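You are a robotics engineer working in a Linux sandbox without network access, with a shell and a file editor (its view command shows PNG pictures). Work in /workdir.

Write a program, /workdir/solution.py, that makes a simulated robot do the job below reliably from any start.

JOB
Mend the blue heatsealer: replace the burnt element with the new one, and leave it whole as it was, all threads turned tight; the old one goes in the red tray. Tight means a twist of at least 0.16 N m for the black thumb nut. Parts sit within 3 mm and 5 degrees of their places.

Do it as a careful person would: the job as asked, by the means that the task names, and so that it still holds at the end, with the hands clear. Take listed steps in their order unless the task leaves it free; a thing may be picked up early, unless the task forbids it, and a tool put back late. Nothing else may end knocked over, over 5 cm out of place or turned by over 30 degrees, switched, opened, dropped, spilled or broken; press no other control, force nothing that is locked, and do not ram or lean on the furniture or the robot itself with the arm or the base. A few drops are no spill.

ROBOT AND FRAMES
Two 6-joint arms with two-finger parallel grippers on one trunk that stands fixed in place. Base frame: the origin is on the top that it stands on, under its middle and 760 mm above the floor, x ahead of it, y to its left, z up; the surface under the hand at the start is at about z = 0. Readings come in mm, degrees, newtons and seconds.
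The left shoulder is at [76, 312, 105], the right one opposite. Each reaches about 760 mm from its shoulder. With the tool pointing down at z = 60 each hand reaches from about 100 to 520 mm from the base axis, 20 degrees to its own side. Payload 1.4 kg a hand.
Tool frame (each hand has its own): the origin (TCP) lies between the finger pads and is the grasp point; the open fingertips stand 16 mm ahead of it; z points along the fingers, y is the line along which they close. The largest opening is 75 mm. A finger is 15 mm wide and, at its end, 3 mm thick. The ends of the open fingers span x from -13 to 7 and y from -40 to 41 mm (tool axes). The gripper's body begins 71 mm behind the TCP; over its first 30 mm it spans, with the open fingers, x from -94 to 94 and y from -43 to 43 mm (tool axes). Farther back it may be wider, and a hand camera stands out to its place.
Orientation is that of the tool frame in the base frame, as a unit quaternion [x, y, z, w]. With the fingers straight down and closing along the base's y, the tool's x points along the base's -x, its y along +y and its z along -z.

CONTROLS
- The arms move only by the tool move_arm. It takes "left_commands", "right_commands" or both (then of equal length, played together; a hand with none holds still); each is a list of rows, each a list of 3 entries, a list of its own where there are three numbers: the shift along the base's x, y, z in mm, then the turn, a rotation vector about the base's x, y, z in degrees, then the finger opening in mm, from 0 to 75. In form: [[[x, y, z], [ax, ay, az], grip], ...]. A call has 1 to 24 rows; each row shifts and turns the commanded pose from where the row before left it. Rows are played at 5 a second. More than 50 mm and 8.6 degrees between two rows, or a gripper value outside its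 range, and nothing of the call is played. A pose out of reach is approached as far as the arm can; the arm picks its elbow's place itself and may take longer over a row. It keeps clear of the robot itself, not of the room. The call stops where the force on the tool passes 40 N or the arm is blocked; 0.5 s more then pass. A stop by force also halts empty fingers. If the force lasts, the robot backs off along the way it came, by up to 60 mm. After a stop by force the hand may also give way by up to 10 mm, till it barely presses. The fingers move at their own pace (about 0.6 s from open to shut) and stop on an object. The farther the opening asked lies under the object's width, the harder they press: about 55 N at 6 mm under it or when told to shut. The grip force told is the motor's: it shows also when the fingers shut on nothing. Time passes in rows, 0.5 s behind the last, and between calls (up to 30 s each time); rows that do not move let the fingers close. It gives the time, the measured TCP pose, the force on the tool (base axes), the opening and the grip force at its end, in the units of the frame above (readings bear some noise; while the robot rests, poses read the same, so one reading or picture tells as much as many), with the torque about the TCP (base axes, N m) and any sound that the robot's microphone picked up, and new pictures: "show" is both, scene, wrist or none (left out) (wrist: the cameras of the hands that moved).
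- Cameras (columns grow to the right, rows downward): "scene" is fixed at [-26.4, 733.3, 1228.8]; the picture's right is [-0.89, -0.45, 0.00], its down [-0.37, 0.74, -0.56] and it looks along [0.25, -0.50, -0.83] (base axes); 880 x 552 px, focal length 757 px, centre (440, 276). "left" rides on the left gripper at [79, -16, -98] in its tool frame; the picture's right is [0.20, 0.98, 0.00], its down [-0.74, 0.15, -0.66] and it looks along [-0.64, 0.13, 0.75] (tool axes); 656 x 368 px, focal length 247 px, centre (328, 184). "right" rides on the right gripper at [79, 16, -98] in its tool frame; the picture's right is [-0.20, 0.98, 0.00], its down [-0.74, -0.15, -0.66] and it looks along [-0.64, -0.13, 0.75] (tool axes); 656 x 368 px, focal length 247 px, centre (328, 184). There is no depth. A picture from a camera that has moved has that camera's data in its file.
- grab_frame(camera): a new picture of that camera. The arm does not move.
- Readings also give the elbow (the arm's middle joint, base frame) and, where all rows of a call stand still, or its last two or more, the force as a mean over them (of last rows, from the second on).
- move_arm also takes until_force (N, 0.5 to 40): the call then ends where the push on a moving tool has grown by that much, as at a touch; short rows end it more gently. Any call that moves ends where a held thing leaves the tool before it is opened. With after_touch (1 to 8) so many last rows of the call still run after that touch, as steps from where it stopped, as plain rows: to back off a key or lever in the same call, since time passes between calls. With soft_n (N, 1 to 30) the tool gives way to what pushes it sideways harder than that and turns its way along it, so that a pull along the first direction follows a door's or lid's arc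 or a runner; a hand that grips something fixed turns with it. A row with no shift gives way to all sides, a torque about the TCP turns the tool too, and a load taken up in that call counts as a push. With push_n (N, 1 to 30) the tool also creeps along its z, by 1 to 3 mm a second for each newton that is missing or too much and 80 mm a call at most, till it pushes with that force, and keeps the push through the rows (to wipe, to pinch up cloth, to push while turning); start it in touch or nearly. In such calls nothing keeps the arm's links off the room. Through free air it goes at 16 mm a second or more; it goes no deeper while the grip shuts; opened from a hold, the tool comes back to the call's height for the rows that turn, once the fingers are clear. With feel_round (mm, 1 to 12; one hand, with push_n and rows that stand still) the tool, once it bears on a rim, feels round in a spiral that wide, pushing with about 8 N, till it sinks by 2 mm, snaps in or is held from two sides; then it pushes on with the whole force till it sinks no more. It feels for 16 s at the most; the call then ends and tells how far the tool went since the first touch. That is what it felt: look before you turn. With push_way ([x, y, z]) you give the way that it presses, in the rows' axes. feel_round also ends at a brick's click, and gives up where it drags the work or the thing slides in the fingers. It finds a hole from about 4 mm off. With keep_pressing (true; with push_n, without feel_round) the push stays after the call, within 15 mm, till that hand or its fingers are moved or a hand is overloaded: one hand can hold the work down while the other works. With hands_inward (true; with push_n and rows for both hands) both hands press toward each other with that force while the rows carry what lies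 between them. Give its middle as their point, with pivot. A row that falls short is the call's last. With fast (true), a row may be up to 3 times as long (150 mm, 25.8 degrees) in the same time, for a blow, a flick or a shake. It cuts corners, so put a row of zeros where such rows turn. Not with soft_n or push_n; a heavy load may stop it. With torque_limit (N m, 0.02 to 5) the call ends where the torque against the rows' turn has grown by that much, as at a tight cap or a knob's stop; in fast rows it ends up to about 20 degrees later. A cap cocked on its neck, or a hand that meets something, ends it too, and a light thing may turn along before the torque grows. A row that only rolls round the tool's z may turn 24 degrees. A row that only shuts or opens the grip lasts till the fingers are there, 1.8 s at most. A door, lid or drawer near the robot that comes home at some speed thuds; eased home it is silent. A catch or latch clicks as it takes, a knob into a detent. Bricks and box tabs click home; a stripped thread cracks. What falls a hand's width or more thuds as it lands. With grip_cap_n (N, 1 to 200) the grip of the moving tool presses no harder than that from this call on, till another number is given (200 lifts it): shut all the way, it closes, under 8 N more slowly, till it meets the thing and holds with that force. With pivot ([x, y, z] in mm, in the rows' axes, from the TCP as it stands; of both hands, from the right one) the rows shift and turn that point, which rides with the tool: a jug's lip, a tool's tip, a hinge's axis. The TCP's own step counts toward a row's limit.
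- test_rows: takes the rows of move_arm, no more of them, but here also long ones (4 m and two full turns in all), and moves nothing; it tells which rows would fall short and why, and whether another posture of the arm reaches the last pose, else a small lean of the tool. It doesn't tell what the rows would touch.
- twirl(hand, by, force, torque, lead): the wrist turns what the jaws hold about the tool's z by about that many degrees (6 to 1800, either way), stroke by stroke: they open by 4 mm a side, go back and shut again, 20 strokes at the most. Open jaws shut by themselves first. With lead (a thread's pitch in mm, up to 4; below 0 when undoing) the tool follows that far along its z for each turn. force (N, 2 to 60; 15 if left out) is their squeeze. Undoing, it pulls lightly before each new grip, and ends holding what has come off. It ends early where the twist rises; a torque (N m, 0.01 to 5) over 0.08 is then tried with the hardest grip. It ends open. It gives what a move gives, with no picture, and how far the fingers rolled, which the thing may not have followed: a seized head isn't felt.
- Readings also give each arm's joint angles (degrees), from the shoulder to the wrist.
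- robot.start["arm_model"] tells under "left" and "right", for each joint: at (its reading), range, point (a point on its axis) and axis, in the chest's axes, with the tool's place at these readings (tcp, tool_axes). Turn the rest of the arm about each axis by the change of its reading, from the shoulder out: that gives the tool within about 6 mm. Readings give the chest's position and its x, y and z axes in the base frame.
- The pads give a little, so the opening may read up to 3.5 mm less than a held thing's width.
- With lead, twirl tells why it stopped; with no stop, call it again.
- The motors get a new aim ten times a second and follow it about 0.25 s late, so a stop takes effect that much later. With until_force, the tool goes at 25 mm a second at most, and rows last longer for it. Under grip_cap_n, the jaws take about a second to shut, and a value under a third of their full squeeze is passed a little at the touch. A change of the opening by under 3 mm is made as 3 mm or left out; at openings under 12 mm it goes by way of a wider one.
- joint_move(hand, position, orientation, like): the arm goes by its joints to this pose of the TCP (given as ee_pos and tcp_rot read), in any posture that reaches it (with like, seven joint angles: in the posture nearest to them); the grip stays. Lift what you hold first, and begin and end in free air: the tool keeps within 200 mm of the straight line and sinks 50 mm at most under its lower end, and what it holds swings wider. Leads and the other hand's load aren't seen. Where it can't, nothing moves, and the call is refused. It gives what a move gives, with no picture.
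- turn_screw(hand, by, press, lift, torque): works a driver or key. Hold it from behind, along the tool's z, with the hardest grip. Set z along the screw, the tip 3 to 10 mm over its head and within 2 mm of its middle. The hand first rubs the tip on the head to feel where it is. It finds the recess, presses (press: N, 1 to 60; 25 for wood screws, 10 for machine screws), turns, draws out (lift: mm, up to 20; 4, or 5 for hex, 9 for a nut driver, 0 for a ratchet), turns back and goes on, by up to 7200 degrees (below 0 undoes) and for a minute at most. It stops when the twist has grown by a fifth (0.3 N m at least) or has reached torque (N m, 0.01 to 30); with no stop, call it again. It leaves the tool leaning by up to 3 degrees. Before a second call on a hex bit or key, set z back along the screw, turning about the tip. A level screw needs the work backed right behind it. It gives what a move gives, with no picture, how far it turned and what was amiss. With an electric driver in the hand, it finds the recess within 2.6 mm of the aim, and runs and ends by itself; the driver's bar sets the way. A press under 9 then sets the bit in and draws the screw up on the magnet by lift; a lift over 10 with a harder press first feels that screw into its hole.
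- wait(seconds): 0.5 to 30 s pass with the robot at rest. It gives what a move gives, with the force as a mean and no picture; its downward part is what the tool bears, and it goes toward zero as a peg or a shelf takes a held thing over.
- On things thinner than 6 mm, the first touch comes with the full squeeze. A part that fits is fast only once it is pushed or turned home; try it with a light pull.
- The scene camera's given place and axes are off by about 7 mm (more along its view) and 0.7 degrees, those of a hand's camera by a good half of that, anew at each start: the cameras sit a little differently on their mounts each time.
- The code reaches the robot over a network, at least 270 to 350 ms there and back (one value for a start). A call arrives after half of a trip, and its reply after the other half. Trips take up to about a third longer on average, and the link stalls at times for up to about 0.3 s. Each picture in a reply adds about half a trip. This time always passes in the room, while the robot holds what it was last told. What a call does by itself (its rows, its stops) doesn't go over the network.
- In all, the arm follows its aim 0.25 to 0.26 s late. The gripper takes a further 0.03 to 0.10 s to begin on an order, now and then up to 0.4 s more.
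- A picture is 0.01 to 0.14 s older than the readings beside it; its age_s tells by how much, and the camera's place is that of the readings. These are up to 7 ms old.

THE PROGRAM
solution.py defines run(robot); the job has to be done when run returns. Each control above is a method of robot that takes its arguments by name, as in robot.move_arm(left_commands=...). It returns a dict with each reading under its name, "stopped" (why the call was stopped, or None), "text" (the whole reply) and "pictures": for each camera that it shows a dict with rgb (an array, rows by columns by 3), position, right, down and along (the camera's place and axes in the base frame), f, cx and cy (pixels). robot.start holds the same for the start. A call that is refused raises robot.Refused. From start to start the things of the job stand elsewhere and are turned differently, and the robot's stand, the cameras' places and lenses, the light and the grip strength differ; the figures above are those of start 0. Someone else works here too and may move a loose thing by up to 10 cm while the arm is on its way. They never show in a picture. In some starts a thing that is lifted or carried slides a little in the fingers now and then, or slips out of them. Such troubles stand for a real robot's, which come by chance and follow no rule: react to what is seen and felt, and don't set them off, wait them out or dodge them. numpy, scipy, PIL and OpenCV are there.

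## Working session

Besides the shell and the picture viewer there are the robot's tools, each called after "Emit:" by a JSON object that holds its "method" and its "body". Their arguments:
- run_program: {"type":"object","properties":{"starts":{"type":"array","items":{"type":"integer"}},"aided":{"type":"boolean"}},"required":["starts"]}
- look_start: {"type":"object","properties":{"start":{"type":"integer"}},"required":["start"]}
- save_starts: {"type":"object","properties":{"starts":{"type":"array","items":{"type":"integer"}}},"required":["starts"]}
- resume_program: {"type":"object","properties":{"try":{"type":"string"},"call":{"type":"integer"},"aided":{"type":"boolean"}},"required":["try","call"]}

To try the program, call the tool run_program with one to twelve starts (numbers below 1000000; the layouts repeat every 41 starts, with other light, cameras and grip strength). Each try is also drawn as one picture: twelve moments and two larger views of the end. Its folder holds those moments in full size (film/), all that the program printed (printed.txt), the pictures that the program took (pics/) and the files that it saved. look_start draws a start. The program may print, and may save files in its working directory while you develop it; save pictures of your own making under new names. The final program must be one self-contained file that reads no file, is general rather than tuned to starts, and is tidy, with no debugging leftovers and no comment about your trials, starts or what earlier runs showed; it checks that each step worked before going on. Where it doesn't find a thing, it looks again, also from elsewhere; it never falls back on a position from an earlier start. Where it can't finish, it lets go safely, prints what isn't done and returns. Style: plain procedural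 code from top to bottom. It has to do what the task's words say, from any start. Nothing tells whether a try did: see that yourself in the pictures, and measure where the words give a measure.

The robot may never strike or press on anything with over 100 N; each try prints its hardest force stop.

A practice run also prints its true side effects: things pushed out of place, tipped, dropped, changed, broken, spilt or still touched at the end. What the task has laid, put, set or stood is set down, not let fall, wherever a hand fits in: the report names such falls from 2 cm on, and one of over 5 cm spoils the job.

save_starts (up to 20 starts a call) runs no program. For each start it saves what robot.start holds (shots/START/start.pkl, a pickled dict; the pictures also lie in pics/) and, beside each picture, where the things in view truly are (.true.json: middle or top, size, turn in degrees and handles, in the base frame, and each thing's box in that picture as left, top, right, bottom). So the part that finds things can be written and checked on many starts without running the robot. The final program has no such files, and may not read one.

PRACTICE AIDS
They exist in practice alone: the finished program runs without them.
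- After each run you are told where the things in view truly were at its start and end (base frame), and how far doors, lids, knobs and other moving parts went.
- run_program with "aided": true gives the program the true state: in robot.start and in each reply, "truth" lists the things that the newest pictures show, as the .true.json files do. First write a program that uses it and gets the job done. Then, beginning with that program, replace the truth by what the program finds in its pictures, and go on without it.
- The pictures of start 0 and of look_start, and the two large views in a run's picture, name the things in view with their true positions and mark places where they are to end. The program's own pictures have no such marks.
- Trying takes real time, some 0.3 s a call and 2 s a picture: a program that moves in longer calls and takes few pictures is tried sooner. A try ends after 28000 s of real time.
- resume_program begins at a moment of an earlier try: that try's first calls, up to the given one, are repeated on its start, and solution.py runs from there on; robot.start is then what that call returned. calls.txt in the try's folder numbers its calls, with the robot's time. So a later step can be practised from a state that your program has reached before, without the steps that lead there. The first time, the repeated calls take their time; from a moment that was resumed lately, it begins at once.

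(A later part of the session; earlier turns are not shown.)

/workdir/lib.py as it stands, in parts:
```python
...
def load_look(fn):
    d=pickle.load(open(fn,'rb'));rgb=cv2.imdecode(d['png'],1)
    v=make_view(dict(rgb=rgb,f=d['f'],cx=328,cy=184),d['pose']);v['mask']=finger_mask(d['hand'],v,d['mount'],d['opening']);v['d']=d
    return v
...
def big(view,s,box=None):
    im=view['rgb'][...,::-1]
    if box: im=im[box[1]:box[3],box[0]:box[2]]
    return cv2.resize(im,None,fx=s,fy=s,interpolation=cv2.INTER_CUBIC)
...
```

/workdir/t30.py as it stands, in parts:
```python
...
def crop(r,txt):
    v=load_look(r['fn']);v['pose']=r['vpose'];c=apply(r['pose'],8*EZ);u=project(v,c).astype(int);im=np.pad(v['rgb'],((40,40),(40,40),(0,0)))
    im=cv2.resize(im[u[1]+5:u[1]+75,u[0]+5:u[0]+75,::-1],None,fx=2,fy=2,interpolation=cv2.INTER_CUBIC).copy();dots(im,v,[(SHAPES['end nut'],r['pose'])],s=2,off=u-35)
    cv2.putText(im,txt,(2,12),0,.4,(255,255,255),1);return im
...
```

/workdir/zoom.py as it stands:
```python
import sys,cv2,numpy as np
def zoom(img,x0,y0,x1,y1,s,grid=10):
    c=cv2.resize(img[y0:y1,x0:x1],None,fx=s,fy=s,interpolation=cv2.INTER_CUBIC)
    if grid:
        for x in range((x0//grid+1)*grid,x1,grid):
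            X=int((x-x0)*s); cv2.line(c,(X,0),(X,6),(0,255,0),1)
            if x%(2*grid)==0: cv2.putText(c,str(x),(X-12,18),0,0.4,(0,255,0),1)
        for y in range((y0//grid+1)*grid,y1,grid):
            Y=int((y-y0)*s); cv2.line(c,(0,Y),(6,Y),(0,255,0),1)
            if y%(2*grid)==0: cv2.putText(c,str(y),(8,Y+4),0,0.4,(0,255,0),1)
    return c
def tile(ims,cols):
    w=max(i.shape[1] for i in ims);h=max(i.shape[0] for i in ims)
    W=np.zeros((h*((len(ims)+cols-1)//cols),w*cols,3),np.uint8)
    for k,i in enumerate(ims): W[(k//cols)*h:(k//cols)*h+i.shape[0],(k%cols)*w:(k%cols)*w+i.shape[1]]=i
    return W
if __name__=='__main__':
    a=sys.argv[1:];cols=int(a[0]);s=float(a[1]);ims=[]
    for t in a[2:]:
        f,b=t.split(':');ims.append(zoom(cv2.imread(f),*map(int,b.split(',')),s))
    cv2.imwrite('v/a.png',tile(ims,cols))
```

```bash
cd /workdir && cat src/h_job.py dev.py main.py; cat lib.py; cat vd.py; cat st.sh
```

```text
# ---------------------------------------------------------------- the job

def get_bearings(arm):
    """Find how the camera sits on the hand, and learn the arm's error from several views of the sealer."""
    seen, side = 0, 1 if arm["hand"] == "right" else -1
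    for turn, x in ((0, -40), (-35, 0), (35, -60), (0, 60), (-60, -100), (60, 0)):
        if seen < 3 and go_to_see(arm, apply(world["poses"]["sealer"], [side * x, 0, DECK]), side * turn):
            if not arm["seen"]:
                mount, share = fit_mount(arm["hand"], snapshot(arm), arm["opening"])
                if share < 0.55:
                    continue
                arm["mount"] = mount
            seen += sight(arm)["sealer"]
    if seen < 2:
        raise Trouble("the %s hand does not see the sealer" % arm["hand"])


def scene_view():
    """The scene camera's first picture, with the arms masked out."""
    picture = world["robot"].start["pictures"]["scene"]
    axes = Rotation.from_matrix(np.array([picture["right"], picture["down"], picture["along"]]).T)
    view = make_view(picture, pose(picture["position"], axes.as_matrix()))
    mask = view["mask"].astype(np.uint8)
    for arm in world["arms"].values():
        (centres,), radii = arm_balls(arm, arm["q"][None], arm["opening"])
        sizes = radii * view["f"] / np.linalg.norm(centres - picture["position"], axis=1)
        for spot, size in zip(project(view, centres), sizes):
            cv2.circle(mask, spot.astype(int).tolist(), int(size), 1, -1)
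    return dict(view, mask=mask > 0)


def find_sealer(arm):
    """Look for the sealer in the scene picture and, failing that, with the hand's camera."""
    middle = np.array([380.0, 0, 0])
    T = search_sealer(scene_view(), middle, 280)
    for turn, y in product((0, 25, -25), (-60, 20)):
        if T is None and go_to_see(arm, middle + (0, y, DECK), turn):
            T = search_sealer(look(arm), middle, 200)
    if T is None:
        raise Trouble("the sealer is nowhere to be seen")
    place_sealer(T)


def survey(arm, _):
    if "sealer" not in world["poses"]:
        find_sealer(arm)
    get_bearings(arm)
    for name in ("new element", "tray"):
        if name not in world["poses"]:
            world["near"][name] = flat(*arm["foot"][:2] + (260, 130))
            find(arm, name)
    T = world["poses"]["new element"]
    if T[2, 3] > REST_TOP / 2:
        world["fixtures"].append(("rest", flat(*T[:2, 3], 0, yaw_of(T)), box(100, 13, 0, REST_TOP)))


def lift_off(arm, name):
    """Take a part from the sealer, or from wherever it has got to."""
    if name in NUTS and name in world["poses"] and seated(name):
        return undo_nut(arm, name)
    grip = approach(arm, name)
    if name in NUTS and seated(name):
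        return undo_nut(arm, name)
    take(arm, name, grip)


def take_off(arm, name):
    if not arm["seen"]:
        get_bearings(arm)
    if name not in world["poses"]:
        approach(arm, name)
    T = world["poses"][name]
    if T[2, 3] > 4 or tilt_of(T) > 5 or free_round(name, T) < 15:
        lift_off(arm, name)
        set_down(arm, parking_place)


def in_tray(name):
    ends = apply(inv(world["poses"]["tray"]) @ world["poses"][name], SHAPES[name]["skin"])
    return (np.abs(ends[:, :2]) < (122, 39)).all() and ends[:, 2].max() < 22


def discard(arm, name):
    if "tray" not in world["poses"]:
        find(arm, "tray")
    lift_off(arm, name)
    set_down(arm, place_in_tray)
    search_part(sight(arm), "tray", 50)
    if not in_tray(name):
        raise Trouble("the %s is not in the tray" % name)


def put_on(arm, name):
    seat = seat_of(name)
    if name in NUTS:
        seat = flat(*seat[:3, 3], np.mean(stroke_span(arm, seat[:3, 3])))
    if name == "cover":
        element = inv(seat) @ world["poses"]["new element"]
        seat = seat @ flat(0, element[1, 3], 0, yaw_of(element))
    grip = approach(arm, name, seat)
    if turn_over(name):
        employ(arm)
        grip = approach(arm, name, seat)
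    if not seated(name):
        take(arm, name, grip)
        if not can_fit(arm, name, seat, inv(arm["hold"])):
            raise Trouble("the %s has to be gripped anew" % name)
        carry(arm, raised(seat, ENTRIES[name][1] + 6))
        ease_in(arm, seat)
        release(arm)
        if not seated(name):
            raise Trouble("the %s does not sit right" % name)
    if name not in NUTS:
        T = world["poses"][name]
        note(name, flat(*T[:2, 3], seat[2, 3], yaw_of(T)))
        world["fitted"].append(name)


def screw_on(arm, name):
    if name in world["jammed"]:
        take_off(arm, name)
        world["jammed"].remove(name)
    put_on(arm, name)
    print("the %s is tight at a reading of %.2f N m" % (name, do_up_nut(arm, name)))


def let_go(arm):
    """Lower the held part on to whatever is under it and open the fingers."""
    name, drops = arm["held"], np.arange(400.0)
    points = apply(true_pose(arm) @ arm["hold"], SHAPES[name]["skin"])
    room = room_at(points - drops[:, None, None] * EZ, [name]).min(1)
    go(arm, raised(true_pose(arm), -drops[np.argmax(room < min(room[0], 0) - 0.5)]), pace=5, free=False)
    world["fallen"].add(name)
    release(arm)


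def withdraw(arm):
    """Set down what the hand holds, open it and lift it clear."""
    if arm["held"]:
        try:
            return set_down(arm, parking_place)
        except Trouble as trouble:
            print("trouble:", trouble)
    if arm["held"]:
        let_go(arm)
    elif room_at(true_pose(arm)[None, :3, 3])[0] < 45:
        set_grip(arm, max(min(arm["opening"] + 10, 75), arm["grip"]))
        rise(arm, 30)


def rest(arm, _=None):
    heading = 55 if arm["hand"] == "left" else -25
    travel(arm, hand_pose(arm["foot"] * (1, 1, 0) + rot(EZ * heading) @ (260, 0, 150), heading, 10))


def employ(arm):
    """Take the other hand out of the way."""
    if world["busy"] not in (None, arm["hand"]):
        rest(world["arms"][world["busy"]])
    world["busy"] = arm["hand"]


def persist(step, arm, name):
    """Do a step, and begin it anew when it goes wrong. Tells whether it was done."""
    for attempt in range(8):
        try:
            if attempt:
                withdraw(world["arms"][world["busy"] or arm["hand"]])
            employ(arm)
            step(arm, name)
            arm["barred"].clear()
            return True
        except (Trouble, world["robot"].Refused) as trouble:
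            print("trouble:", trouble)
    return False


def give_up(arm):
    for step in (withdraw, withdraw, rest):
        try:
            step(arm)
        except (Trouble, world["robot"].Refused) as trouble:
            print("trouble:", trouble)


STEPS = (("find the sealer, the new element and the tray", survey, "right", None),
         ("take the end nut off", take_off, "right", "end nut"),
         ("take the hinge nut off", take_off, "left", "hinge nut"),
         ("take the frame off", take_off, "right", "frame"),
         ("take the cover off", take_off, "right", "cover"),
         ("put the burnt element in the tray", discard, "right", "burnt element"),
         ("fit the new element", put_on, "right", "new element"),
         ("fit the cover", put_on, "right", "cover"),
         ("fit the frame", put_on, "right", "frame"),
         ("screw the end nut on", screw_on, "right", "end nut"),
         ("screw the hinge nut on", screw_on, "left", "hinge nut"),
         ("take the hands away", rest, "left", None))


def run(robot):
    set_up(robot)
    for index, (_, step, hand, name) in enumerate(STEPS):
        if not persist(step, world["arms"][hand], name):
            give_up(world["arms"][world["busy"]])
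            print("not done:", "; ".join(words for words, *_ in STEPS[index:]))
            return
    print("the sealer is mended")


# ======== development only
import pickle, time, os, traceback, warnings
warnings.simplefilter('ignore',UserWarning)
np.set_printoptions(suppress=True, precision=2, linewidth=170)
DEV={'n':0,'calls':0,'last':{'time':0},'log':open('log.txt','w',buffering=1),'truth':{}}
CAP=1700
_print=print
def LOG(*a): _print('[%d|%.0f]'%(DEV['calls'],DEV['last'].get('time',0)),*a,file=DEV['log'])
def print(*a): LOG('##',*a);_print('[%d]'%DEV['calls'],*a)
TN={'frame':'clamp frame','cover':'brown element cover','burnt element':'burnt element','new element':'element','end nut':'black thumb nut','hinge nut':'black thumb nut','tray':'red tray','sealer':'blue heatsealer'}
def xt(name): return [(t['centre'],t['yaw'],t.get('tilt')) for t in DEV['last'].get('truth',[]) if t['name']==TN[name]]
def rel(T): g=inv(world['poses']['sealer'])@T;return '(%.1f %.1f %.1f|%.1f %.1f %.1f)'%(*g[:3,3],*Rotation.from_matrix(g[:3,:3]).as_euler('xyz',degrees=True))
_look=look
def look(arm):
    v=_look(arm);DEV['n']+=1;v['n']=DEV['n']
    os.makedirs('looks',exist_ok=True)
    pickle.dump(dict(png=cv2.imencode('.png',v['rgb'])[1],pose=v['pose'],f=v['f'],hand=arm['hand'],mount=arm['mount'],opening=arm['opening'],q=arm['q'],play=arm['play'],read=chain(arm,arm['q'])[0],
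       poses=dict(world['poses']),near=dict(world['near']),fixtures=list(world['fixtures']),fallen=set(world['fallen']),fitted=list(world['fitted']),held=arm['held'],hold=arm['hold'],call=DEV['calls'],truth=DEV['last'].get('truth')),open('looks/%03d.pkl'%v['n'],'wb'))
    for t in DEV['last'].get('truth',[]):
        if t['name'] in('red tray','blue heatsealer','element'):
            o=DEV['truth'].get(t['name'])
            if o is not None and np.abs(np.subtract(o,t['centre'])).max()>1.5 and arm['held']!='new element': LOG('   TRUTH moved',t['name'],o,t['centre'],t['yaw'])
            DEV['truth'][t['name']]=t['centre']
    return v
class Counter:
    def __init__(s,robot): s.r=robot;s.start=robot.start;s.Refused=robot.Refused
    def __getattr__(s,k):
        f=getattr(s.r,k)
        def g(*a,**kw):
            assert DEV['last'].get('time',0)<CAP,'time cap'
            DEV['calls']+=1;r=f(*a,**kw);DEV['last']=r
            x=[l for l in r['text'].split('\n') if not l.startswith(('left_','right_','time:','chest ','left joints','right joints')) and l.strip() and 'pictur' not in l]
            if x and k=='move_arm': LOG('   <%s>'%(' | '.join(x)[:300]))
            return r
        return g
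def checkpoint(name):
    LOG('== checkpoint',name,'call',DEV['calls'],'look',DEV['n'])
    pickle.dump(({k:v for k,v in world.items() if k!='robot'},{k:DEV[k] for k in('n','calls')}),open('ck_%s.pkl'%name,'wb'))
def restore(robot,fn):
    w,d=pickle.load(open(fn,'rb'));world.clear();world.update(w,robot=robot);world.setdefault('jammed',set());[a.setdefault('barred',[]) for a in world['arms'].values()];DEV.update(d)
def wrapf(name,after,before=None):
    f=globals()[name]
    def g(*a,**k):
        c=DEV['calls'];t=time.process_time();b=before(*a,**k) if before else None
        r=f(*a,**k);m=after(r,b,*a,**k)
        if m: LOG(m+(' {%d calls}'%(DEV['calls']-c) if DEV['calls']>c else '')+(' {%.0fs cpu}'%(time.process_time()-t) if time.process_time()-t>3 else ''))
        return r
    globals()[name]=g
wrapf('match_sealer',lambda r,b,view,tool,spread:'  look %d sealer sp %.1f %s %.2f n%d'%(view.get('n',0),spread[:3].max(),r['twist'].round(1),r['share'],r['count']))
wrapf('search_sealer',lambda r,b,*a:'  search_sealer %s'%(None if r is None else (r[:3,3].round(),round(yaw_of(r),1)),))
wrapf('fit_part',lambda r,b,*a,**k:DEV.update(fp=r))
_fm=fit_mount
def fp(): return '%.2f n%d'%(DEV['fp']['share'],DEV['fp']['count'])
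wrapf('sight_held',lambda r,b,arm,view:'    held %s %s %s slid %s %s'%(arm['held'],fp(),rel(world['poses'][arm['held']]),gap(inv(b)@arm['hold'],np.eye(4)).round(1),xt(arm['held'])),lambda arm,view:arm['hold'])
wrapf('check_part',lambda r,b,view,name,*a:'    check %s %s %s %s %s'%(name,r,fp(),rel(DEV['fp']['pose']),xt(name)))
wrapf('search_part',lambda r,b,view,name,*a:'    SEARCH %s %s %s'%(name,rel(world['poses'][name]) if r else None,xt(name)))
wrapf('plan',lambda r,b,arm,goal:'  plan %d'%len(r) if len(r)>1 else None)
wrapf('carry',lambda r,b,arm,goal:'  carried to %s at %s'%(rel(goal),rel(true_pose(arm)@arm['hold'])))
wrapf('choose_grip',lambda r,b,arm,name,goal:'  grip %s x %.0f pitch %.0f at %s'%(name,r[0,3],180-tilt_of(r),rel(world['poses'][name])))
wrapf('take',lambda r,b,arm,name,grip:'  took %s opening %.1f'%(name,arm['opening']))
wrapf('creep',lambda r,b,arm,T,*a:'      creep %s want %s got %s F %s'%(r,ends_off(arm['held'],T).round(1).ravel(),ends_off(arm['held'],true_pose(arm)@arm['hold']).round(1).ravel(),arm['force']))
wrapf('sink',lambda r,b,arm,seat,s,e:'  sink %s %s'%(e,r))
wrapf('stroke_span',lambda r,b,*a:'  span %.0f %.0f'%r)
wrapf('swing',lambda r,b,arm,base,s,e,grip,*a,**k:'      swing %.0f>%.0f %s %s F %s M %.2f o %.1f'%(s,e,'shut' if grip<20 else 'open',gap(true_pose(arm),nut_hand(base,e))[[0,1,2,5]].round(1),arm['force'],arm['torque'][2],arm['opening']))
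wrapf('fit_mount',lambda r,b,hand,p,o:'  mount %s %s %.2f / start %s'%(hand,gap(r[0],mount_pose(hand,np.zeros(6))).round(1),r[1],(lambda m:(gap(m[0],mount_pose(hand,np.zeros(6))).round(1),round(m[1],2)))(_fm(hand,world['robot'].start['pictures'][hand],75))))
JL=open('joints.txt','w',buffering=1)
wrapf('send',lambda r,b,arm,c,*a,**k:_print(DEV['calls'],int(arm['hand']=='left'),len(c),int(bool(arm['held'])),*np.r_[b,arm['command'],arm['q'],arm['sag'],arm['force']].round(3),file=JL),lambda arm,*a,**k:arm['q'])
def topple(arm,name,tilts):
    global landing,PITCHES
    keep=landing,PITCHES
    def landing(arm):
        T=pose(ORIGIN,rot(EY*tilt));return raised(T,-apply(T,SHAPES[name]['skin'])[:,2].min())
    PITCHES=(45,)
    for tilt in tilts:
        LOG('INJECT topple',tilt)
        for _ in range(3):
            try: lift_off(arm,name);break
            except Trouble as e: LOG('inject:',e)
        try: set_down(arm,parking_place)
        except Trouble as e: LOG('inject:',e)
    landing,PITCHES=keep
    forget(name);world['fallen'].add(name);LOG('INJECT done',xt(name))
_persist=persist
def persist(step,arm,name):
    i=[k for k,s in enumerate(STEPS) if s[1] is step and s[3]==name][0]
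    if i in INJECT:
        j=INJECT[i];step0,arm0,name0=step,arm,name;arm=world['arms'][j[0]]
        if world['busy']!=arm['hand']: rest(world['arms'][world['busy']]);world['busy']=arm['hand']
        j[1](arm);arm=arm0
    checkpoint(str(i));LOG('=====',STEPS[i][0]);return _persist(step,arm,name)
_run=run
def run(robot):
    robot=Counter(robot)
    try:
        if RESUME:
            restore(robot,'/workdir/runs/%s/ck_%d.pkl'%RESUME)
        else: set_up(robot)
        for index,(_,step,hand,name) in enumerate(STEPS):
            if index<(RESUME[1] if RESUME else 0) or index>LAST: continue
            if not persist(step,world['arms'][hand],name): print('NOT DONE',index);break
        else: print('ALL DONE')
        checkpoint('end')
    except Exception: print(traceback.format_exc())
def sync(arm,name):
    take_readings(world['robot'].start);DEV['last']=world['robot'].start
    for a in world['arms'].values(): aim_here(a);a['grip']=a['opening']
    forget(name);world['fallen'].add(name)
wrapf('turn_over',lambda r,b,name:'  TURNED %s %s'%(r,rel(world['poses'][name])) if r else None)
wrapf('release',lambda r,b,arm:'  released')
def attempt(f,*a):
    try: return f(*a)
    except Trouble as e: LOG('inject:',e)
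def flip(arm,name):
    global upside_down
    side=inv(underside(name,-EZ));plan0=turning_plan
    def fake(name,T,spare=0): return plan0(name,T@side,spare)
    if world['poses'][name][2,3]>5 or not fake(name,resting_pose(name)):
        keep=upside_down;upside_down=lambda *a:True;globals()['turning_plan']=fake
        lift_off(arm,name);set_down(arm,parking_place)
        upside_down=keep;globals()['turning_plan']=plan0
    T=resting_pose(name);a,tools,base=fake(name,T)
    grip=inv(T)@tools[0];employ(a);travel(a,raised(tools[0],HOVER),grip=width_of(name,grip)+GAPE);sight(a);take(a,name,grip)
    attempt(swivel,a,tools);a['hold']=inv(tools[-1])@base@side;note(name,base@side);attempt(release if a['held'] else withdraw,a)
    forget(name);world['fallen'].add(name);LOG('INJECT done',a['hand'],xt(name))
def tip(arm,name,angle):
    global landing
    keep=landing
    def landing(arm):
        R=rot(EX*angle);return pose(-EZ*(SHAPES[name]['skin']@R[2]).min()+25*EZ,R)
    lift_off(arm,name);attempt(set_down,arm,parking_place);landing=keep;assert not arm["held"]
    forget(name);world['fallen'].add(name);LOG('INJECT done',xt(name))
def swivel(arm, tools):
    def show(k):
        T=true_pose(arm);r=world['robot'].grab_frame(camera='scene')
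        LOG('    swivel a=%.0f off %s F %s o %.1f g %.0f'%(TURN_ANGLES[k],gap(T,tools[k]).round(),arm['force'],arm['opening'],arm['squeeze']),xt(arm['held']))
    go(arm,*tools[1:10],pace=8,free=False);show(9)
    go(arm,*tools[10:12],pace=8,free=False);show(11)
    try:
        send(arm,[arm["command"]]*3,grip_cap_n=10);show(11)
        for k in range(12,len(tools),3): go(arm,*tools[k:k+3],pace=8,free=False);show(min(k+2,len(tools)-1))
    finally: send(arm,[arm["command"]],arm["grip"],grip_cap_n=200)
RESUME=('037_start39',6);LAST=8;INJECT={6:('right',lambda arm:tip(arm,'new element',-65)),7:('right',lambda arm:flip(arm,'cover')),8:('right',lambda arm:flip(arm,'frame'))}
CAP=1900
import glob,pickle,json,os,sys
for _f in sorted(glob.glob('/workdir/src/*.py')): exec(compile(open(_f).read(),_f,'exec'))
np.set_printoptions(suppress=True, precision=2, linewidth=170)
from zoom import zoom,tile
def start(n): return pickle.load(open('/workdir/shots/%d/start.pkl'%n,'rb'))
def true_things(n): return json.load(open(glob.glob('/workdir/shots/%d/pics/*scene.true.json'%n)[0]))['things']
def sealer_of(n):
    c=[t for t in true_things(n) if t['name']=='blue heatsealer'][0]['centre'];return flat(c[0]+6,c[1]-116,0,90)
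def cam_pose(p): return pose(p['position'],Rotation.from_matrix(np.array([p['right'],p['down'],p['along']]).T).as_matrix())
def load_look(fn):
    d=pickle.load(open(fn,'rb'));rgb=cv2.imdecode(d['png'],1)
    v=make_view(dict(rgb=rgb,f=d['f'],cx=328,cy=184),d['pose']);v['mask']=finger_mask(d['hand'],v,d['mount'],d['opening']);v['d']=d
    return v
def wire(img,view,T,lo,hi,s=1,col=(0,255,0),off=(0,0)):
    import itertools
    C=np.array(list(itertools.product(*zip(lo,hi))),float)
    for i in range(8):
        for j in range(i):
            if bin(i^j).count('1')==1:
                P=apply(T,np.linspace(C[i],C[j],12));ok=(P-view['pose'][:3,3])@view['pose'][:3,2]>10
                u=((project(view,P[ok])+.5-off)*s*8).astype(np.int32)
                if len(u)>1: cv2.polylines(img,[u],False,col,1,cv2.LINE_AA,3)
def dots(img,view,items,others=(),s=1,off=(0,0)):
    for k,it in enumerate(items):
        P,n,_=visible_edges(view,[it],[i for i in items if i is not it]+list(others))
        for p in project(view,P): cv2.circle(img,tuple(((p+.5-off)*s).astype(int)),1,[(0,255,0),(0,0,255),(255,255,0),(255,0,255)][k%4],-1)
def big(view,s,box=None):
    im=view['rgb'][...,::-1]
    if box: im=im[box[1]:box[3],box[0]:box[2]]
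    return cv2.resize(im,None,fx=s,fy=s,interpolation=cv2.INTER_CUBIC)
ALL=['sealer','burnt element','cover','frame','end nut','hinge nut']
def items_at(S,names=ALL): return [(SHAPES[n],S@SEATS.get(n,np.eye(4))) for n in names]
def load_ck(run,name):
    w,d=pickle.load(open(glob.glob('/workdir/runs/%s*'%run)[0]+'/ck_%s.pkl'%name,'rb'));world.clear();world.update(w);[a.setdefault('barred',[]) for a in world['arms'].values()];return world
def at_look(run,ck,n):
    load_ck(run,ck);v=load_look(glob.glob('/workdir/runs/%s*'%run)[0]+'/looks/%03d.pkl'%n);d=v['d']
    world.update(poses=dict(d['poses']),near=dict(d['near']),fixtures=list(d['fixtures']),fallen=set(d['fallen']),fitted=list(d['fitted']))
    arm=world['arms'][d['hand']];arm.update(q=d['q'],play=d['play'],opening=d['opening'],held=d['held'],hold=d['hold']);return arm,v
def rel(T): g=inv(world['poses']['sealer'])@T;return '(%.1f %.1f %.1f|%.1f %.1f %.1f)'%(*g[:3,3],*Rotation.from_matrix(g[:3,:3]).as_euler('xyz',degrees=True))
from lib import *
# usage: vd.py run cols scale n...  : looks with the model drawn in
run=sys.argv[1];cols=int(sys.argv[2]);s=float(sys.argv[3]);ims=[]
for n in sys.argv[4:]:
    v=load_look(glob.glob('runs/%s*'%run)[0]+'/looks/%03d.pkl'%int(n));im=big(v,s).copy();d=v['d']
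    its=[(SHAPES[k],T) for k,T in d['poses'].items()]
    try: dots(im,v,its,s=s)
    except Exception as e: print(e)
    cv2.putText(im,n,(5,20),0,.7,(0,255,0),2);ims.append(im)
cv2.imwrite('v/a.png',tile(ims,cols))
for r in runs/$1_*; do echo "$r: $(grep -E '=====|  sink |trouble' $r/log.txt | sed -E 's/^\[[0-9]+\|[0-9]+\] +//; s/===== (fit the new |fit the |screw the )/\n   /; s/=====.*//; s/sink \(([-0-9.]+), ([-0-9.]+)\) (T|F)[a-z]+ \{([0-9]+) calls\}/\3\4/; s/## trouble:/!!/; s/\{[0-9]+s cpu\}//' | tr '\n' ' ' | sed 's/  */ /g')"; done
```

```bash
cd /workdir && ls runs | tail -8; grep -nE "INJECT|SEARCH|check new|TURNED|trouble|look " runs/041_start39/log.txt | sed -n 1,90p | cut -c1-220
```

```text
037_start35
037_start37
037_start38
037_start39
038_start134
039_start39
040_start39
041_start39
3:[242|509]   look 43 sealer sp 2.3 [ 0.   0.3  0.   0.  -0.   0.2] 0.97 n132
4:[242|509]     check new element True 0.85 n160 (-167.6 140.1 14.0|-0.1 -0.1 -0.0) [([260.0, -130.0, 18.0], -90.0, 0)]
5:[244|512]   look 44 sealer sp 2.0 [ 0.5 -0.3 -0.1 -0.1 -0.1 -0.1] 0.98 n110
6:[244|512]     check new element True 0.92 n174 (-168.1 140.2 14.2|-0.2 0.1 -0.1) [([260.0, -130.0, 18.0], -90.0, 0)]
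7:[251|521]   look 45 sealer sp 2.0 [ 0.2  0.1  0.4 -0.  -0.1  0.1] 0.94 n129
11:[254|537]   look 46 sealer sp 2.8 [0. 0. 0. 0. 0. 0.] 0.00 n0
14:[260|546]   look 47 sealer sp 2.7 [0. 0. 0. 0. 0. 0.] 0.00 n0
15:[260|546]     check new element False 0.63 n87 (-375.7 87.9 13.0|-65.2 -0.2 -90.9) [([313.0, -347.0, 4.0], 179.0, 0)]
16:[260|546]     check new element False 0.73 n106 (-380.5 88.6 10.3|-68.0 -0.4 -90.4) [([313.0, -347.0, 4.0], 179.0, 0)]
17:[260|546]     SEARCH new element (-387.3 83.0 7.4|-179.6 -0.0 -90.8) [([313.0, -347.0, 4.0], 179.0, 0)] {7s cpu}
19:[260|546] INJECT done [([313.0, -347.0, 4.0], 179.0, 0)]
20:[260|546] == checkpoint 6 call 260 look 47
22:[262|558]   look 48 sealer sp 2.3 [ 0.2  0.1  0.3 -0.1 -0.1 -0. ] 1.00 n108
23:[262|558]     SEARCH new element (-389.3 99.3 7.3|90.5 -0.1 89.1) [([313.0, -347.0, 4.0], 179.0, 0)] {6s cpu}
24:[264|568]   look 49 sealer sp 2.2 [0. 0. 0. 0. 0. 0.] 0.00 n0
25:[264|568]     SEARCH new element (-385.8 86.0 7.1|179.8 -0.1 -91.1) [([313.0, -347.0, 4.0], 179.0, 0)] {7s cpu}
27:[266|580]   look 50 sealer sp 2.4 [ 0.2 -0.2  0.1 -0.1 -0.1  0. ] 1.00 n56
28:[266|580]     check new element True 0.96 n126 (-385.1 87.2 8.2|179.5 0.0 -90.9) [([313.0, -347.0, 4.0], 179.0, 0)]
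29:[268|583]   look 51 sealer sp 2.3 [-0.2  0.2  0.1  0.  -0.1  0.1] 1.00 n40
30:[268|583]     check new element True 0.94 n130 (-384.3 87.6 8.6|179.5 0.2 -90.8) [([313.0, -347.0, 4.0], 179.0, 0)]
31:[272|589]   look 52 sealer sp 2.4 [ 0.2 -0.1  0.  -0.  -0.1 -0. ] 1.00 n34
34:[272|589] ## trouble: the new element has to be gripped anew
36:[275|602]   look 53 sealer sp 2.0 [ 0.1  0.2 -0.  -0.1  0.   0. ] 0.97 n165
39:[280|610]   look 54 sealer sp 1.9 [ 0.2 -0.2  0.1 -0.1 -0.   0. ] 0.93 n143
40:[280|610]     check new element True 0.98 n125 (-170.4 184.9 7.6|-180.0 -0.1 0.3) [([215.0, -133.0, 4.0], -90.0, 0)]
43:[282|613]   look 55 sealer sp 1.7 [ 0.1 -0.   0.2 -0.  -0.   0. ] 0.95 n146
44:[282|613]     check new element True 0.91 n116 (-170.4 184.9 7.5|-180.0 -0.2 0.3) [([215.0, -133.0, 4.0], -90.0, 0)]
45:[284|617]   look 56 sealer sp 2.3 [-0.3 -0.8 -0.  -0.5 -0.2 -0. ] 0.98 n115
46:[286|620]   look 57 sealer sp 1.9 [-0.7 -0.3  0.1  0.   0.  -0. ] 0.92 n83
47:[286|620]     check new element True 0.99 n59 (-171.0 185.4 7.5|180.0 -0.1 0.2) [([215.0, -133.0, 4.0], -90.0, 0)]
48:[292|628]   look 58 sealer sp 1.8 [-0.4  0.1  0.6 -0.1 -0.1  0.1] 0.88 n85
59:[311|662]   look 59 sealer sp 2.2 [ 0.5  0.2 -0.1  0.   0.   0. ] 0.97 n88
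60:[311|662]     check new element True 0.76 n87 (-189.3 183.8 2.5|0.1 1.5 0.2) [([216.0, -146.0, 4.0], 90.0, 180)]
62:[311|662]   TURNED True (-189.3 183.8 2.5|0.1 1.5 0.2) {29 calls}
64:[313|665]   look 60 sealer sp 1.8 [ 0.4  0.1  0.1 -0.1 -0.1  0.1] 0.95 n123
65:[313|665]     check new element True 0.83 n140 (-185.3 184.0 2.3|0.4 1.0 0.2) [([216.0, -146.0, 4.0], 90.0, 180)]
66:[315|668]   look 61 sealer sp 1.8 [ 0.2  0.5  0.2  0.  -0.   0.1] 0.98 n124
67:[315|668]     check new element True 0.81 n143 (-184.5 184.2 1.3|0.7 0.3 0.2) [([216.0, -146.0, 4.0], 90.0, 180)]
68:[322|677]   look 62 sealer sp 1.8 [ 0.4  0.3  0.2 -0.  -0.   0. ] 0.94 n148
72:[326|687]   look 63 sealer sp 2.0 [ 0.2 -0.2  0.2  0.  -0.  -0.1] 0.88 n87
75:[339|702]   look 64 sealer sp 2.0 [-0.2  0.1  0.2  0.1  0.   0. ] 0.96 n94
81:[359|724]   look 65 sealer sp 2.0 [-0.5 -0.   0.2  0.   0.1  0. ] 0.95 n102
87:[366|732]   look 66 sealer sp 1.9 [-0.1  0.   0.   0.1  0.  -0. ] 0.90 n95
93:[371|738]   look 67 sealer sp 1.8 [ 0.3 -0.  -0.1  0.  -0.1 -0. ] 0.92 n107
96:[374|742]   look 68 sealer sp 1.8 [-0.4 -0.3  0.1  0.  -0.   0. ] 0.84 n99
97:[374|742]     check new element False 0.67 n112 (-0.2 0.5 60.4|0.1 -0.1 -0.0) [([400.0, 38.0, 64.0], 90.0, 180)]
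98:[374|742]     check new element False 0.67 n112 (0.1 0.4 60.1|-0.2 -0.3 -0.0) [([400.0, 38.0, 64.0], 90.0, 180)]
99:[374|742]     SEARCH new element None [([400.0, 38.0, 64.0], 90.0, 180)]
100:[374|742] ## trouble: the new element did not stay where it was put
101:[376|748]   look 69 sealer sp 2.2 [-0.6 -0.2  0.3  0.1 -0.2  0. ] 0.92 n252
102:[376|748]     SEARCH new element None [([400.0, 38.0, 64.0], 90.0, 180)]
103:[378|753]   look 70 sealer sp 2.0 [ 0.2  0.1 -0.   0.1  0.  -0. ] 0.78 n143
104:[378|753]     SEARCH new element None [([400.0, 38.0, 64.0], 90.0, 180)]
105:[380|760]   look 71 sealer sp 2.3 [-0.3  0.2 -0.4  0.1 -0.2 -0.1] 0.95 n280
106:[380|760]     SEARCH new element None [([400.0, 38.0, 64.0], 90.0, 180)]
107:[382|766]   look 72 sealer sp 2.2 [-0.5  0.   0.1  0.1 -0.1  0.1] 0.90 n226
108:[382|766]     SEARCH new element None [([400.0, 38.0, 64.0], 90.0, 180)] {6s cpu}
109:[384|775]   look 73 sealer sp 2.1 [ 0.1  0.4 -0.2  0.  -0.1 -0. ] 0.93 n277
110:[384|775]     SEARCH new element None [([400.0, 38.0, 64.0], 90.0, 180)] {5s cpu}
111:[386|784]   look 74 sealer sp 2.0 [-0.8 -0.2  0.2  0.  -0.1  0.1] 0.84 n295
112:[386|784]     SEARCH new element None [([400.0, 38.0, 64.0], 90.0, 180)] {5s cpu}
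113:[388|792]   look 75 sealer sp 2.0 [ 0.3 -0.1  0.3  0.  -0.  -0.1] 0.91 n195
114:[388|792]     SEARCH new element None [([400.0, 38.0, 64.0], 90.0, 180)] {6s cpu}
115:[390|802]   look 76 sealer sp 2.5 [-0.7 -1.2  0.6  0.2 -0.2 -0. ] 0.92 n137
116:[390|802]     SEARCH new element None [([400.0, 38.0, 64.0], 90.0, 180)] {6s cpu}
117:[392|811]   look 77 sealer sp 2.4 [-0.4  0.2 -0.3  0.2 -0.2  0. ] 0.95 n165
118:[392|811]     SEARCH new element None [([400.0, 38.0, 64.0], 90.0, 180)] {6s cpu}
119:[394|820]   look 78 sealer sp 2.2 [ 0.7 -0.5 -0.3  0.2  0.1  0.2] 0.95 n202
120:[394|820]     SEARCH new element None [([400.0, 38.0, 64.0], 90.0, 180)] {7s cpu}
121:[396|829]   look 79 sealer sp 2.0 [-0.1 -0.3  0.3  0.1  0.2 -0. ] 0.94 n213
122:[396|829]     SEARCH new element None [([400.0, 38.0, 64.0], 90.0, 180)] {6s cpu}
123:[398|840]   look 80 sealer sp 2.1 [-0.8 -0.5  0.6  0.  -0.1  0.1] 0.94 n241
124:[398|840]     SEARCH new element None [([400.0, 38.0, 64.0], 90.0, 180)] {6s cpu}
125:[400|851]   look 81 sealer sp 2.3 [ 1.1 -0.1 -0.8  0.2 -0.2 -0.1] 0.93 n163
126:[400|851]     SEARCH new element None [([400.0, 38.0, 64.0], 90.0, 180)] {7s cpu}
127:[402|862]   look 82 sealer sp 1.8 [ 0.   0.3 -0.1  0.1 -0.1  0.1] 0.94 n228
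128:[402|862]     SEARCH new element None [([400.0, 38.0, 64.0], 90.0, 180)] {7s cpu}
129:[404|874]   look 83 sealer sp 2.6 [ 0.5 -0.3  0.1  0.2 -0.1 -0.2] 0.78 n82
130:[404|874]     SEARCH new element None [([400.0, 38.0, 64.0], 90.0, 180)] {6s cpu}
131:[406|886]   look 84 sealer sp 1.8 [-0.   0.2  0.   0.1  0.  -0. ] 0.96 n146
132:[406|886]     SEARCH new element None [([400.0, 38.0, 64.0], 90.0, 180)] {7s cpu}
133:[408|898]   look 85 sealer sp 2.6 [-0.4  0.9  1.2  0.2 -0.1  0.2] 1.00 n16
134:[408|898]     SEARCH new element None [([400.0, 38.0, 64.0], 90.0, 180)] {7s cpu}
135:[410|910]   look 86 sealer sp 2.2 [ 0.2 -0.7 -0.4 -0.1 -0.1  0. ] 0.93 n47
136:[410|910]     SEARCH new element None [([400.0, 38.0, 64.0], 90.0, 180)] {7s cpu}
137:[412|920]   look 87 sealer sp 1.9 [ 0.4  0.5  0.1 -0.1 -0.   0. ] 0.95 n160
138:[412|920]     SEARCH new element None [([400.0, 38.0, 64.0], 90.0, 180)] {6s cpu}
139:[414|930]   look 88 sealer sp 1.9 [ 0.8  0.4  0.2 -0.2  0.1  0. ] 0.98 n145
140:[414|930]     SEARCH new element None [([400.0, 38.0, 64.0], 90.0, 180)] {7s cpu}
141:[416|941]   look 89 sealer sp 2.4 [0. 0. 0. 0. 0. 0.] 0.00 n0
```

```bash
cd /workdir && grep -nE "INJECT|SEARCH|check new|TURNED|trouble|look " runs/040_start39/log.txt | sed -n 1,70p | cut -c1-220
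```

```text
3:[242|509]   look 43 sealer sp 2.3 [-0.3  0.4 -0.1  0.  -0.   0.2] 1.00 n137
4:[242|509]     check new element True 0.90 n152 (-167.6 140.0 13.9|-0.2 0.0 -0.0) [([260.0, -130.0, 18.0], -90.0, 0)]
5:[244|512]   look 44 sealer sp 2.0 [ 0.6 -0.   0.2 -0.1 -0.1 -0. ] 0.98 n107
6:[244|512]     check new element True 0.91 n174 (-168.3 140.1 14.1|-0.3 0.1 -0.0) [([260.0, -130.0, 18.0], -90.0, 0)]
7:[252|522]   look 45 sealer sp 2.0 [ 0.5 -0.2  0.1 -0.1 -0.1  0. ] 0.96 n131
11:[254|527]   look 46 sealer sp 2.0 [ 0.1  0.3 -0.2 -0.  -0.   0.1] 0.96 n170
14:[259|535]   look 47 sealer sp 1.9 [ 0.1 -0.1  0.5 -0.1 -0.1  0.1] 0.97 n145
15:[259|535]     check new element True 0.89 n160 (-170.1 184.8 0.3|0.0 0.1 -0.3) [([215.0, -132.0, 4.0], -90.0, 0)]
17:[261|539]   look 48 sealer sp 2.4 [-0.6 -1.   0.1 -0.4 -0.1  0.1] 0.95 n108
18:[263|541]   look 49 sealer sp 1.9 [-0.6 -0.4  0.2 -0.  -0.  -0. ] 0.92 n80
19:[263|541]     check new element True 0.90 n72 (-170.3 185.2 0.5|-0.1 0.1 -0.4) [([215.0, -132.0, 4.0], -90.0, 0)]
20:[268|548]   look 50 sealer sp 1.9 [-0.1 -0.2  0.4 -0.1  0.   0. ] 0.90 n85
31:[287|583]   look 51 sealer sp 2.3 [ 0.4  0.2  0.3 -0.  -0.1  0.1] 0.96 n96
32:[287|583]     check new element True 0.93 n116 (-188.3 185.8 9.4|-179.7 1.4 -0.7) [([215.0, -145.0, 4.0], 89.0, 180)]
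34:[287|583] INJECT done right [([215.0, -145.0, 4.0], 89.0, 180)]
35:[287|583] == checkpoint 6 call 287 look 51
38:[289|588]   look 52 sealer sp 2.1 [-0.   0.   0.3  0.2  0.1  0. ] 0.97 n224
39:[289|588]     SEARCH new element (-182.7 185.2 7.4|179.9 0.1 -0.8) [([215.0, -145.0, 4.0], 89.0, 180)] {6s cpu}
40:[291|598]   look 53 sealer sp 2.2 [ 0.2 -0.4  0.1  0.4 -0.1  0.1] 0.94 n199
41:[291|598]     SEARCH new element (-182.8 185.5 7.6|179.9 -0.1 -0.6) [([215.0, -145.0, 4.0], 89.0, 180)] {6s cpu}
44:[293|612]   look 54 sealer sp 1.8 [ 0.3  0.   0.4 -0.1 -0.1  0.1] 0.92 n123
45:[293|612]     check new element True 0.93 n128 (-182.8 185.6 7.5|179.9 -0.1 -0.6) [([215.0, -145.0, 4.0], 89.0, 180)]
46:[295|616]   look 55 sealer sp 1.8 [ 0.3  0.  -0.4 -0.3 -0.1  0. ] 0.96 n105
47:[297|618]   look 56 sealer sp 1.8 [-0.5  0.1 -0.1 -0.   0.1 -0. ] 0.97 n81
48:[297|618]     check new element False 1.00 n59 (-183.4 185.9 7.7|179.8 -0.1 -0.8) [([215.0, -145.0, 4.0], 89.0, 180)]
49:[297|618]     check new element False 1.00 n59 (-183.3 186.0 8.2|179.7 0.3 -0.8) [([215.0, -145.0, 4.0], 89.0, 180)]
50:[297|618]     SEARCH new element None [([215.0, -145.0, 4.0], 89.0, 180)] {6s cpu}
51:[297|618] ## trouble: the new element is not where it was
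52:[301|632]   look 57 sealer sp 1.9 [ 0.2  0.2  0.1  0.1  0.1 -0. ] 0.95 n222
53:[301|632]     SEARCH new element (-182.6 184.7 6.7|-179.8 -0.2 -0.5) [([215.0, -145.0, 4.0], 89.0, 180)] {7s cpu}
54:[303|642]   look 58 sealer sp 1.9 [ 0.4  0.1 -0.3  0.2 -0.   0.1] 0.96 n203
55:[303|642]     SEARCH new element (-182.8 184.8 7.0|179.2 0.1 -0.7) [([215.0, -145.0, 4.0], 89.0, 180)] {7s cpu}
58:[305|657]   look 59 sealer sp 1.8 [ 0.2 -0.1  0.2 -0.  -0.1  0. ] 0.91 n118
59:[305|657]     check new element True 0.93 n118 (-182.7 185.6 7.3|179.1 -0.2 -0.6) [([215.0, -145.0, 4.0], 89.0, 180)]
60:[307|660]   look 60 sealer sp 1.7 [ 0.3 -0.1 -0.3 -0.2 -0.1 -0. ] 0.94 n99
61:[309|663]   look 61 sealer sp 1.7 [-0.2 -0.1 -0.1  0.   0.  -0. ] 0.94 n75
62:[309|663]     check new element True 1.00 n61 (-183.1 185.9 7.2|179.2 -0.1 -0.7) [([215.0, -145.0, 4.0], 89.0, 180)]
63:[315|671]   look 62 sealer sp 1.7 [-0.4  0.2  0.3 -0.   0.   0.1] 0.92 n80
74:[334|706]   look 63 sealer sp 2.0 [ 0.3  0.  -0.2 -0.1  0.1 -0. ] 0.92 n71
75:[334|706]     check new element True 0.98 n166 (-201.5 184.2 1.9|0.4 0.7 -1.1) [([216.0, -160.0, 4.0], -91.0, 0)]
77:[334|706]   TURNED True (-201.5 184.2 1.9|0.4 0.7 -1.1) {29 calls}
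79:[336|709]   look 64 sealer sp 1.8 [ 0.3  0.1  0.  -0.1 -0.   0. ] 0.97 n117
80:[336|709]     check new element True 0.94 n174 (-198.6 184.1 1.5|0.6 0.4 -1.1) [([216.0, -160.0, 4.0], -91.0, 0)]
81:[338|711]   look 65 sealer sp 1.8 [ 0.1  0.2 -0.1 -0.1  0.   0. ] 0.96 n108
82:[338|711]     check new element True 0.91 n174 (-198.2 184.4 0.9|0.9 0.5 -1.3) [([216.0, -160.0, 4.0], -91.0, 0)]
83:[345|720]   look 66 sealer sp 1.8 [ 0.4  0.5  0.1 -0.   0.1  0.1] 0.94 n124
87:[349|732]   look 67 sealer sp 2.0 [ 0.1 -0.2  0.3  0.  -0.  -0. ] 0.95 n90
90:[352|736]   look 68 sealer sp 1.9 [-0.1 -0.1 -0.5 -0.   0.  -0.1] 0.92 n88
96:[369|754]   look 69 sealer sp 2.0 [-0.1 -0.   0.7  0.  -0.1 -0.1] 0.94 n100
102:[377|763]   look 70 sealer sp 1.9 [-0.2 -0.2 -0.1  0.  -0.  -0. ] 0.92 n93
108:[386|774]   look 71 sealer sp 1.9 [ 0.1 -0.3 -0.4 -0.   0.  -0. ] 0.91 n100
111:[389|778]   look 72 sealer sp 1.9 [ 0.  -0.6 -0.1 -0.1 -0.1 -0.1] 0.84 n96
112:[389|778]     check new element True 0.84 n147 (0.2 -0.5 60.4|-0.2 -0.1 -0.1) [([400.0, 38.0, 64.0], -90.0, 0)]
116:[391|784]   look 73 sealer sp 2.0 [-0.5 -0.1 -0.7 -0.   0.2  0. ] 0.94 n220
118:[393|787]   look 74 sealer sp 2.0 [-0.  -0.5 -0.3  0.2 -0.7 -0. ] 0.92 n158
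120:[399|795]   look 75 sealer sp 1.9 [-0.1 -0.1 -0.7 -0.1 -0.2  0. ] 0.91 n129
124:[401|820]   look 76 sealer sp 1.9 [ 0.4  0.4 -0.1 -0.2  0.  -0. ] 0.95 n209
126:[406|828]   look 77 sealer sp 1.8 [ 0.2  0.5 -0.1  0.   0.  -0. ] 0.92 n188
129:[408|832]   look 78 sealer sp 1.8 [-0.3  0.  -0.4 -0.2 -0.2 -0.1] 0.94 n160
130:[410|835]   look 79 sealer sp 1.7 [-0.2 -0.1  0.1  0.   0.   0. ] 0.87 n80
132:[424|852]   look 80 sealer sp 1.7 [ 0.3 -0.1  0.4  0.1  0.  -0.1] 0.92 n86
149:    RESUME=('037_start39',6);LAST=8;INJECT={6:('right',lambda arm:flip(arm,'new element')),7:('right',lambda arm:flip(arm,'cover')),8:('right',lambda arm:flip(arm,'frame'))}
```

```bash
cd /workdir && cat > crop.py <<'EOF'
from lib import *
# crop.py name run:n ... : crops round a part (from stored poses of the next look)
name=sys.argv[1];ims=[]
for a in sys.argv[2:]:
    run,n=a.split(':');n=int(n)
    v=load_look(glob.glob('runs/%s*'%run)[0]+'/looks/%03d.pkl'%n)
    im=big(v,1.5).copy();cv2.putText(im,a,(5,20),0,.7,(0,255,0),2);ims.append(im)
cv2.imwrite('v/a.png',tile(ims,2))
EOF
python crop.py x 041:50 041:55 041:60 041:61
```

```text
(no output)
```

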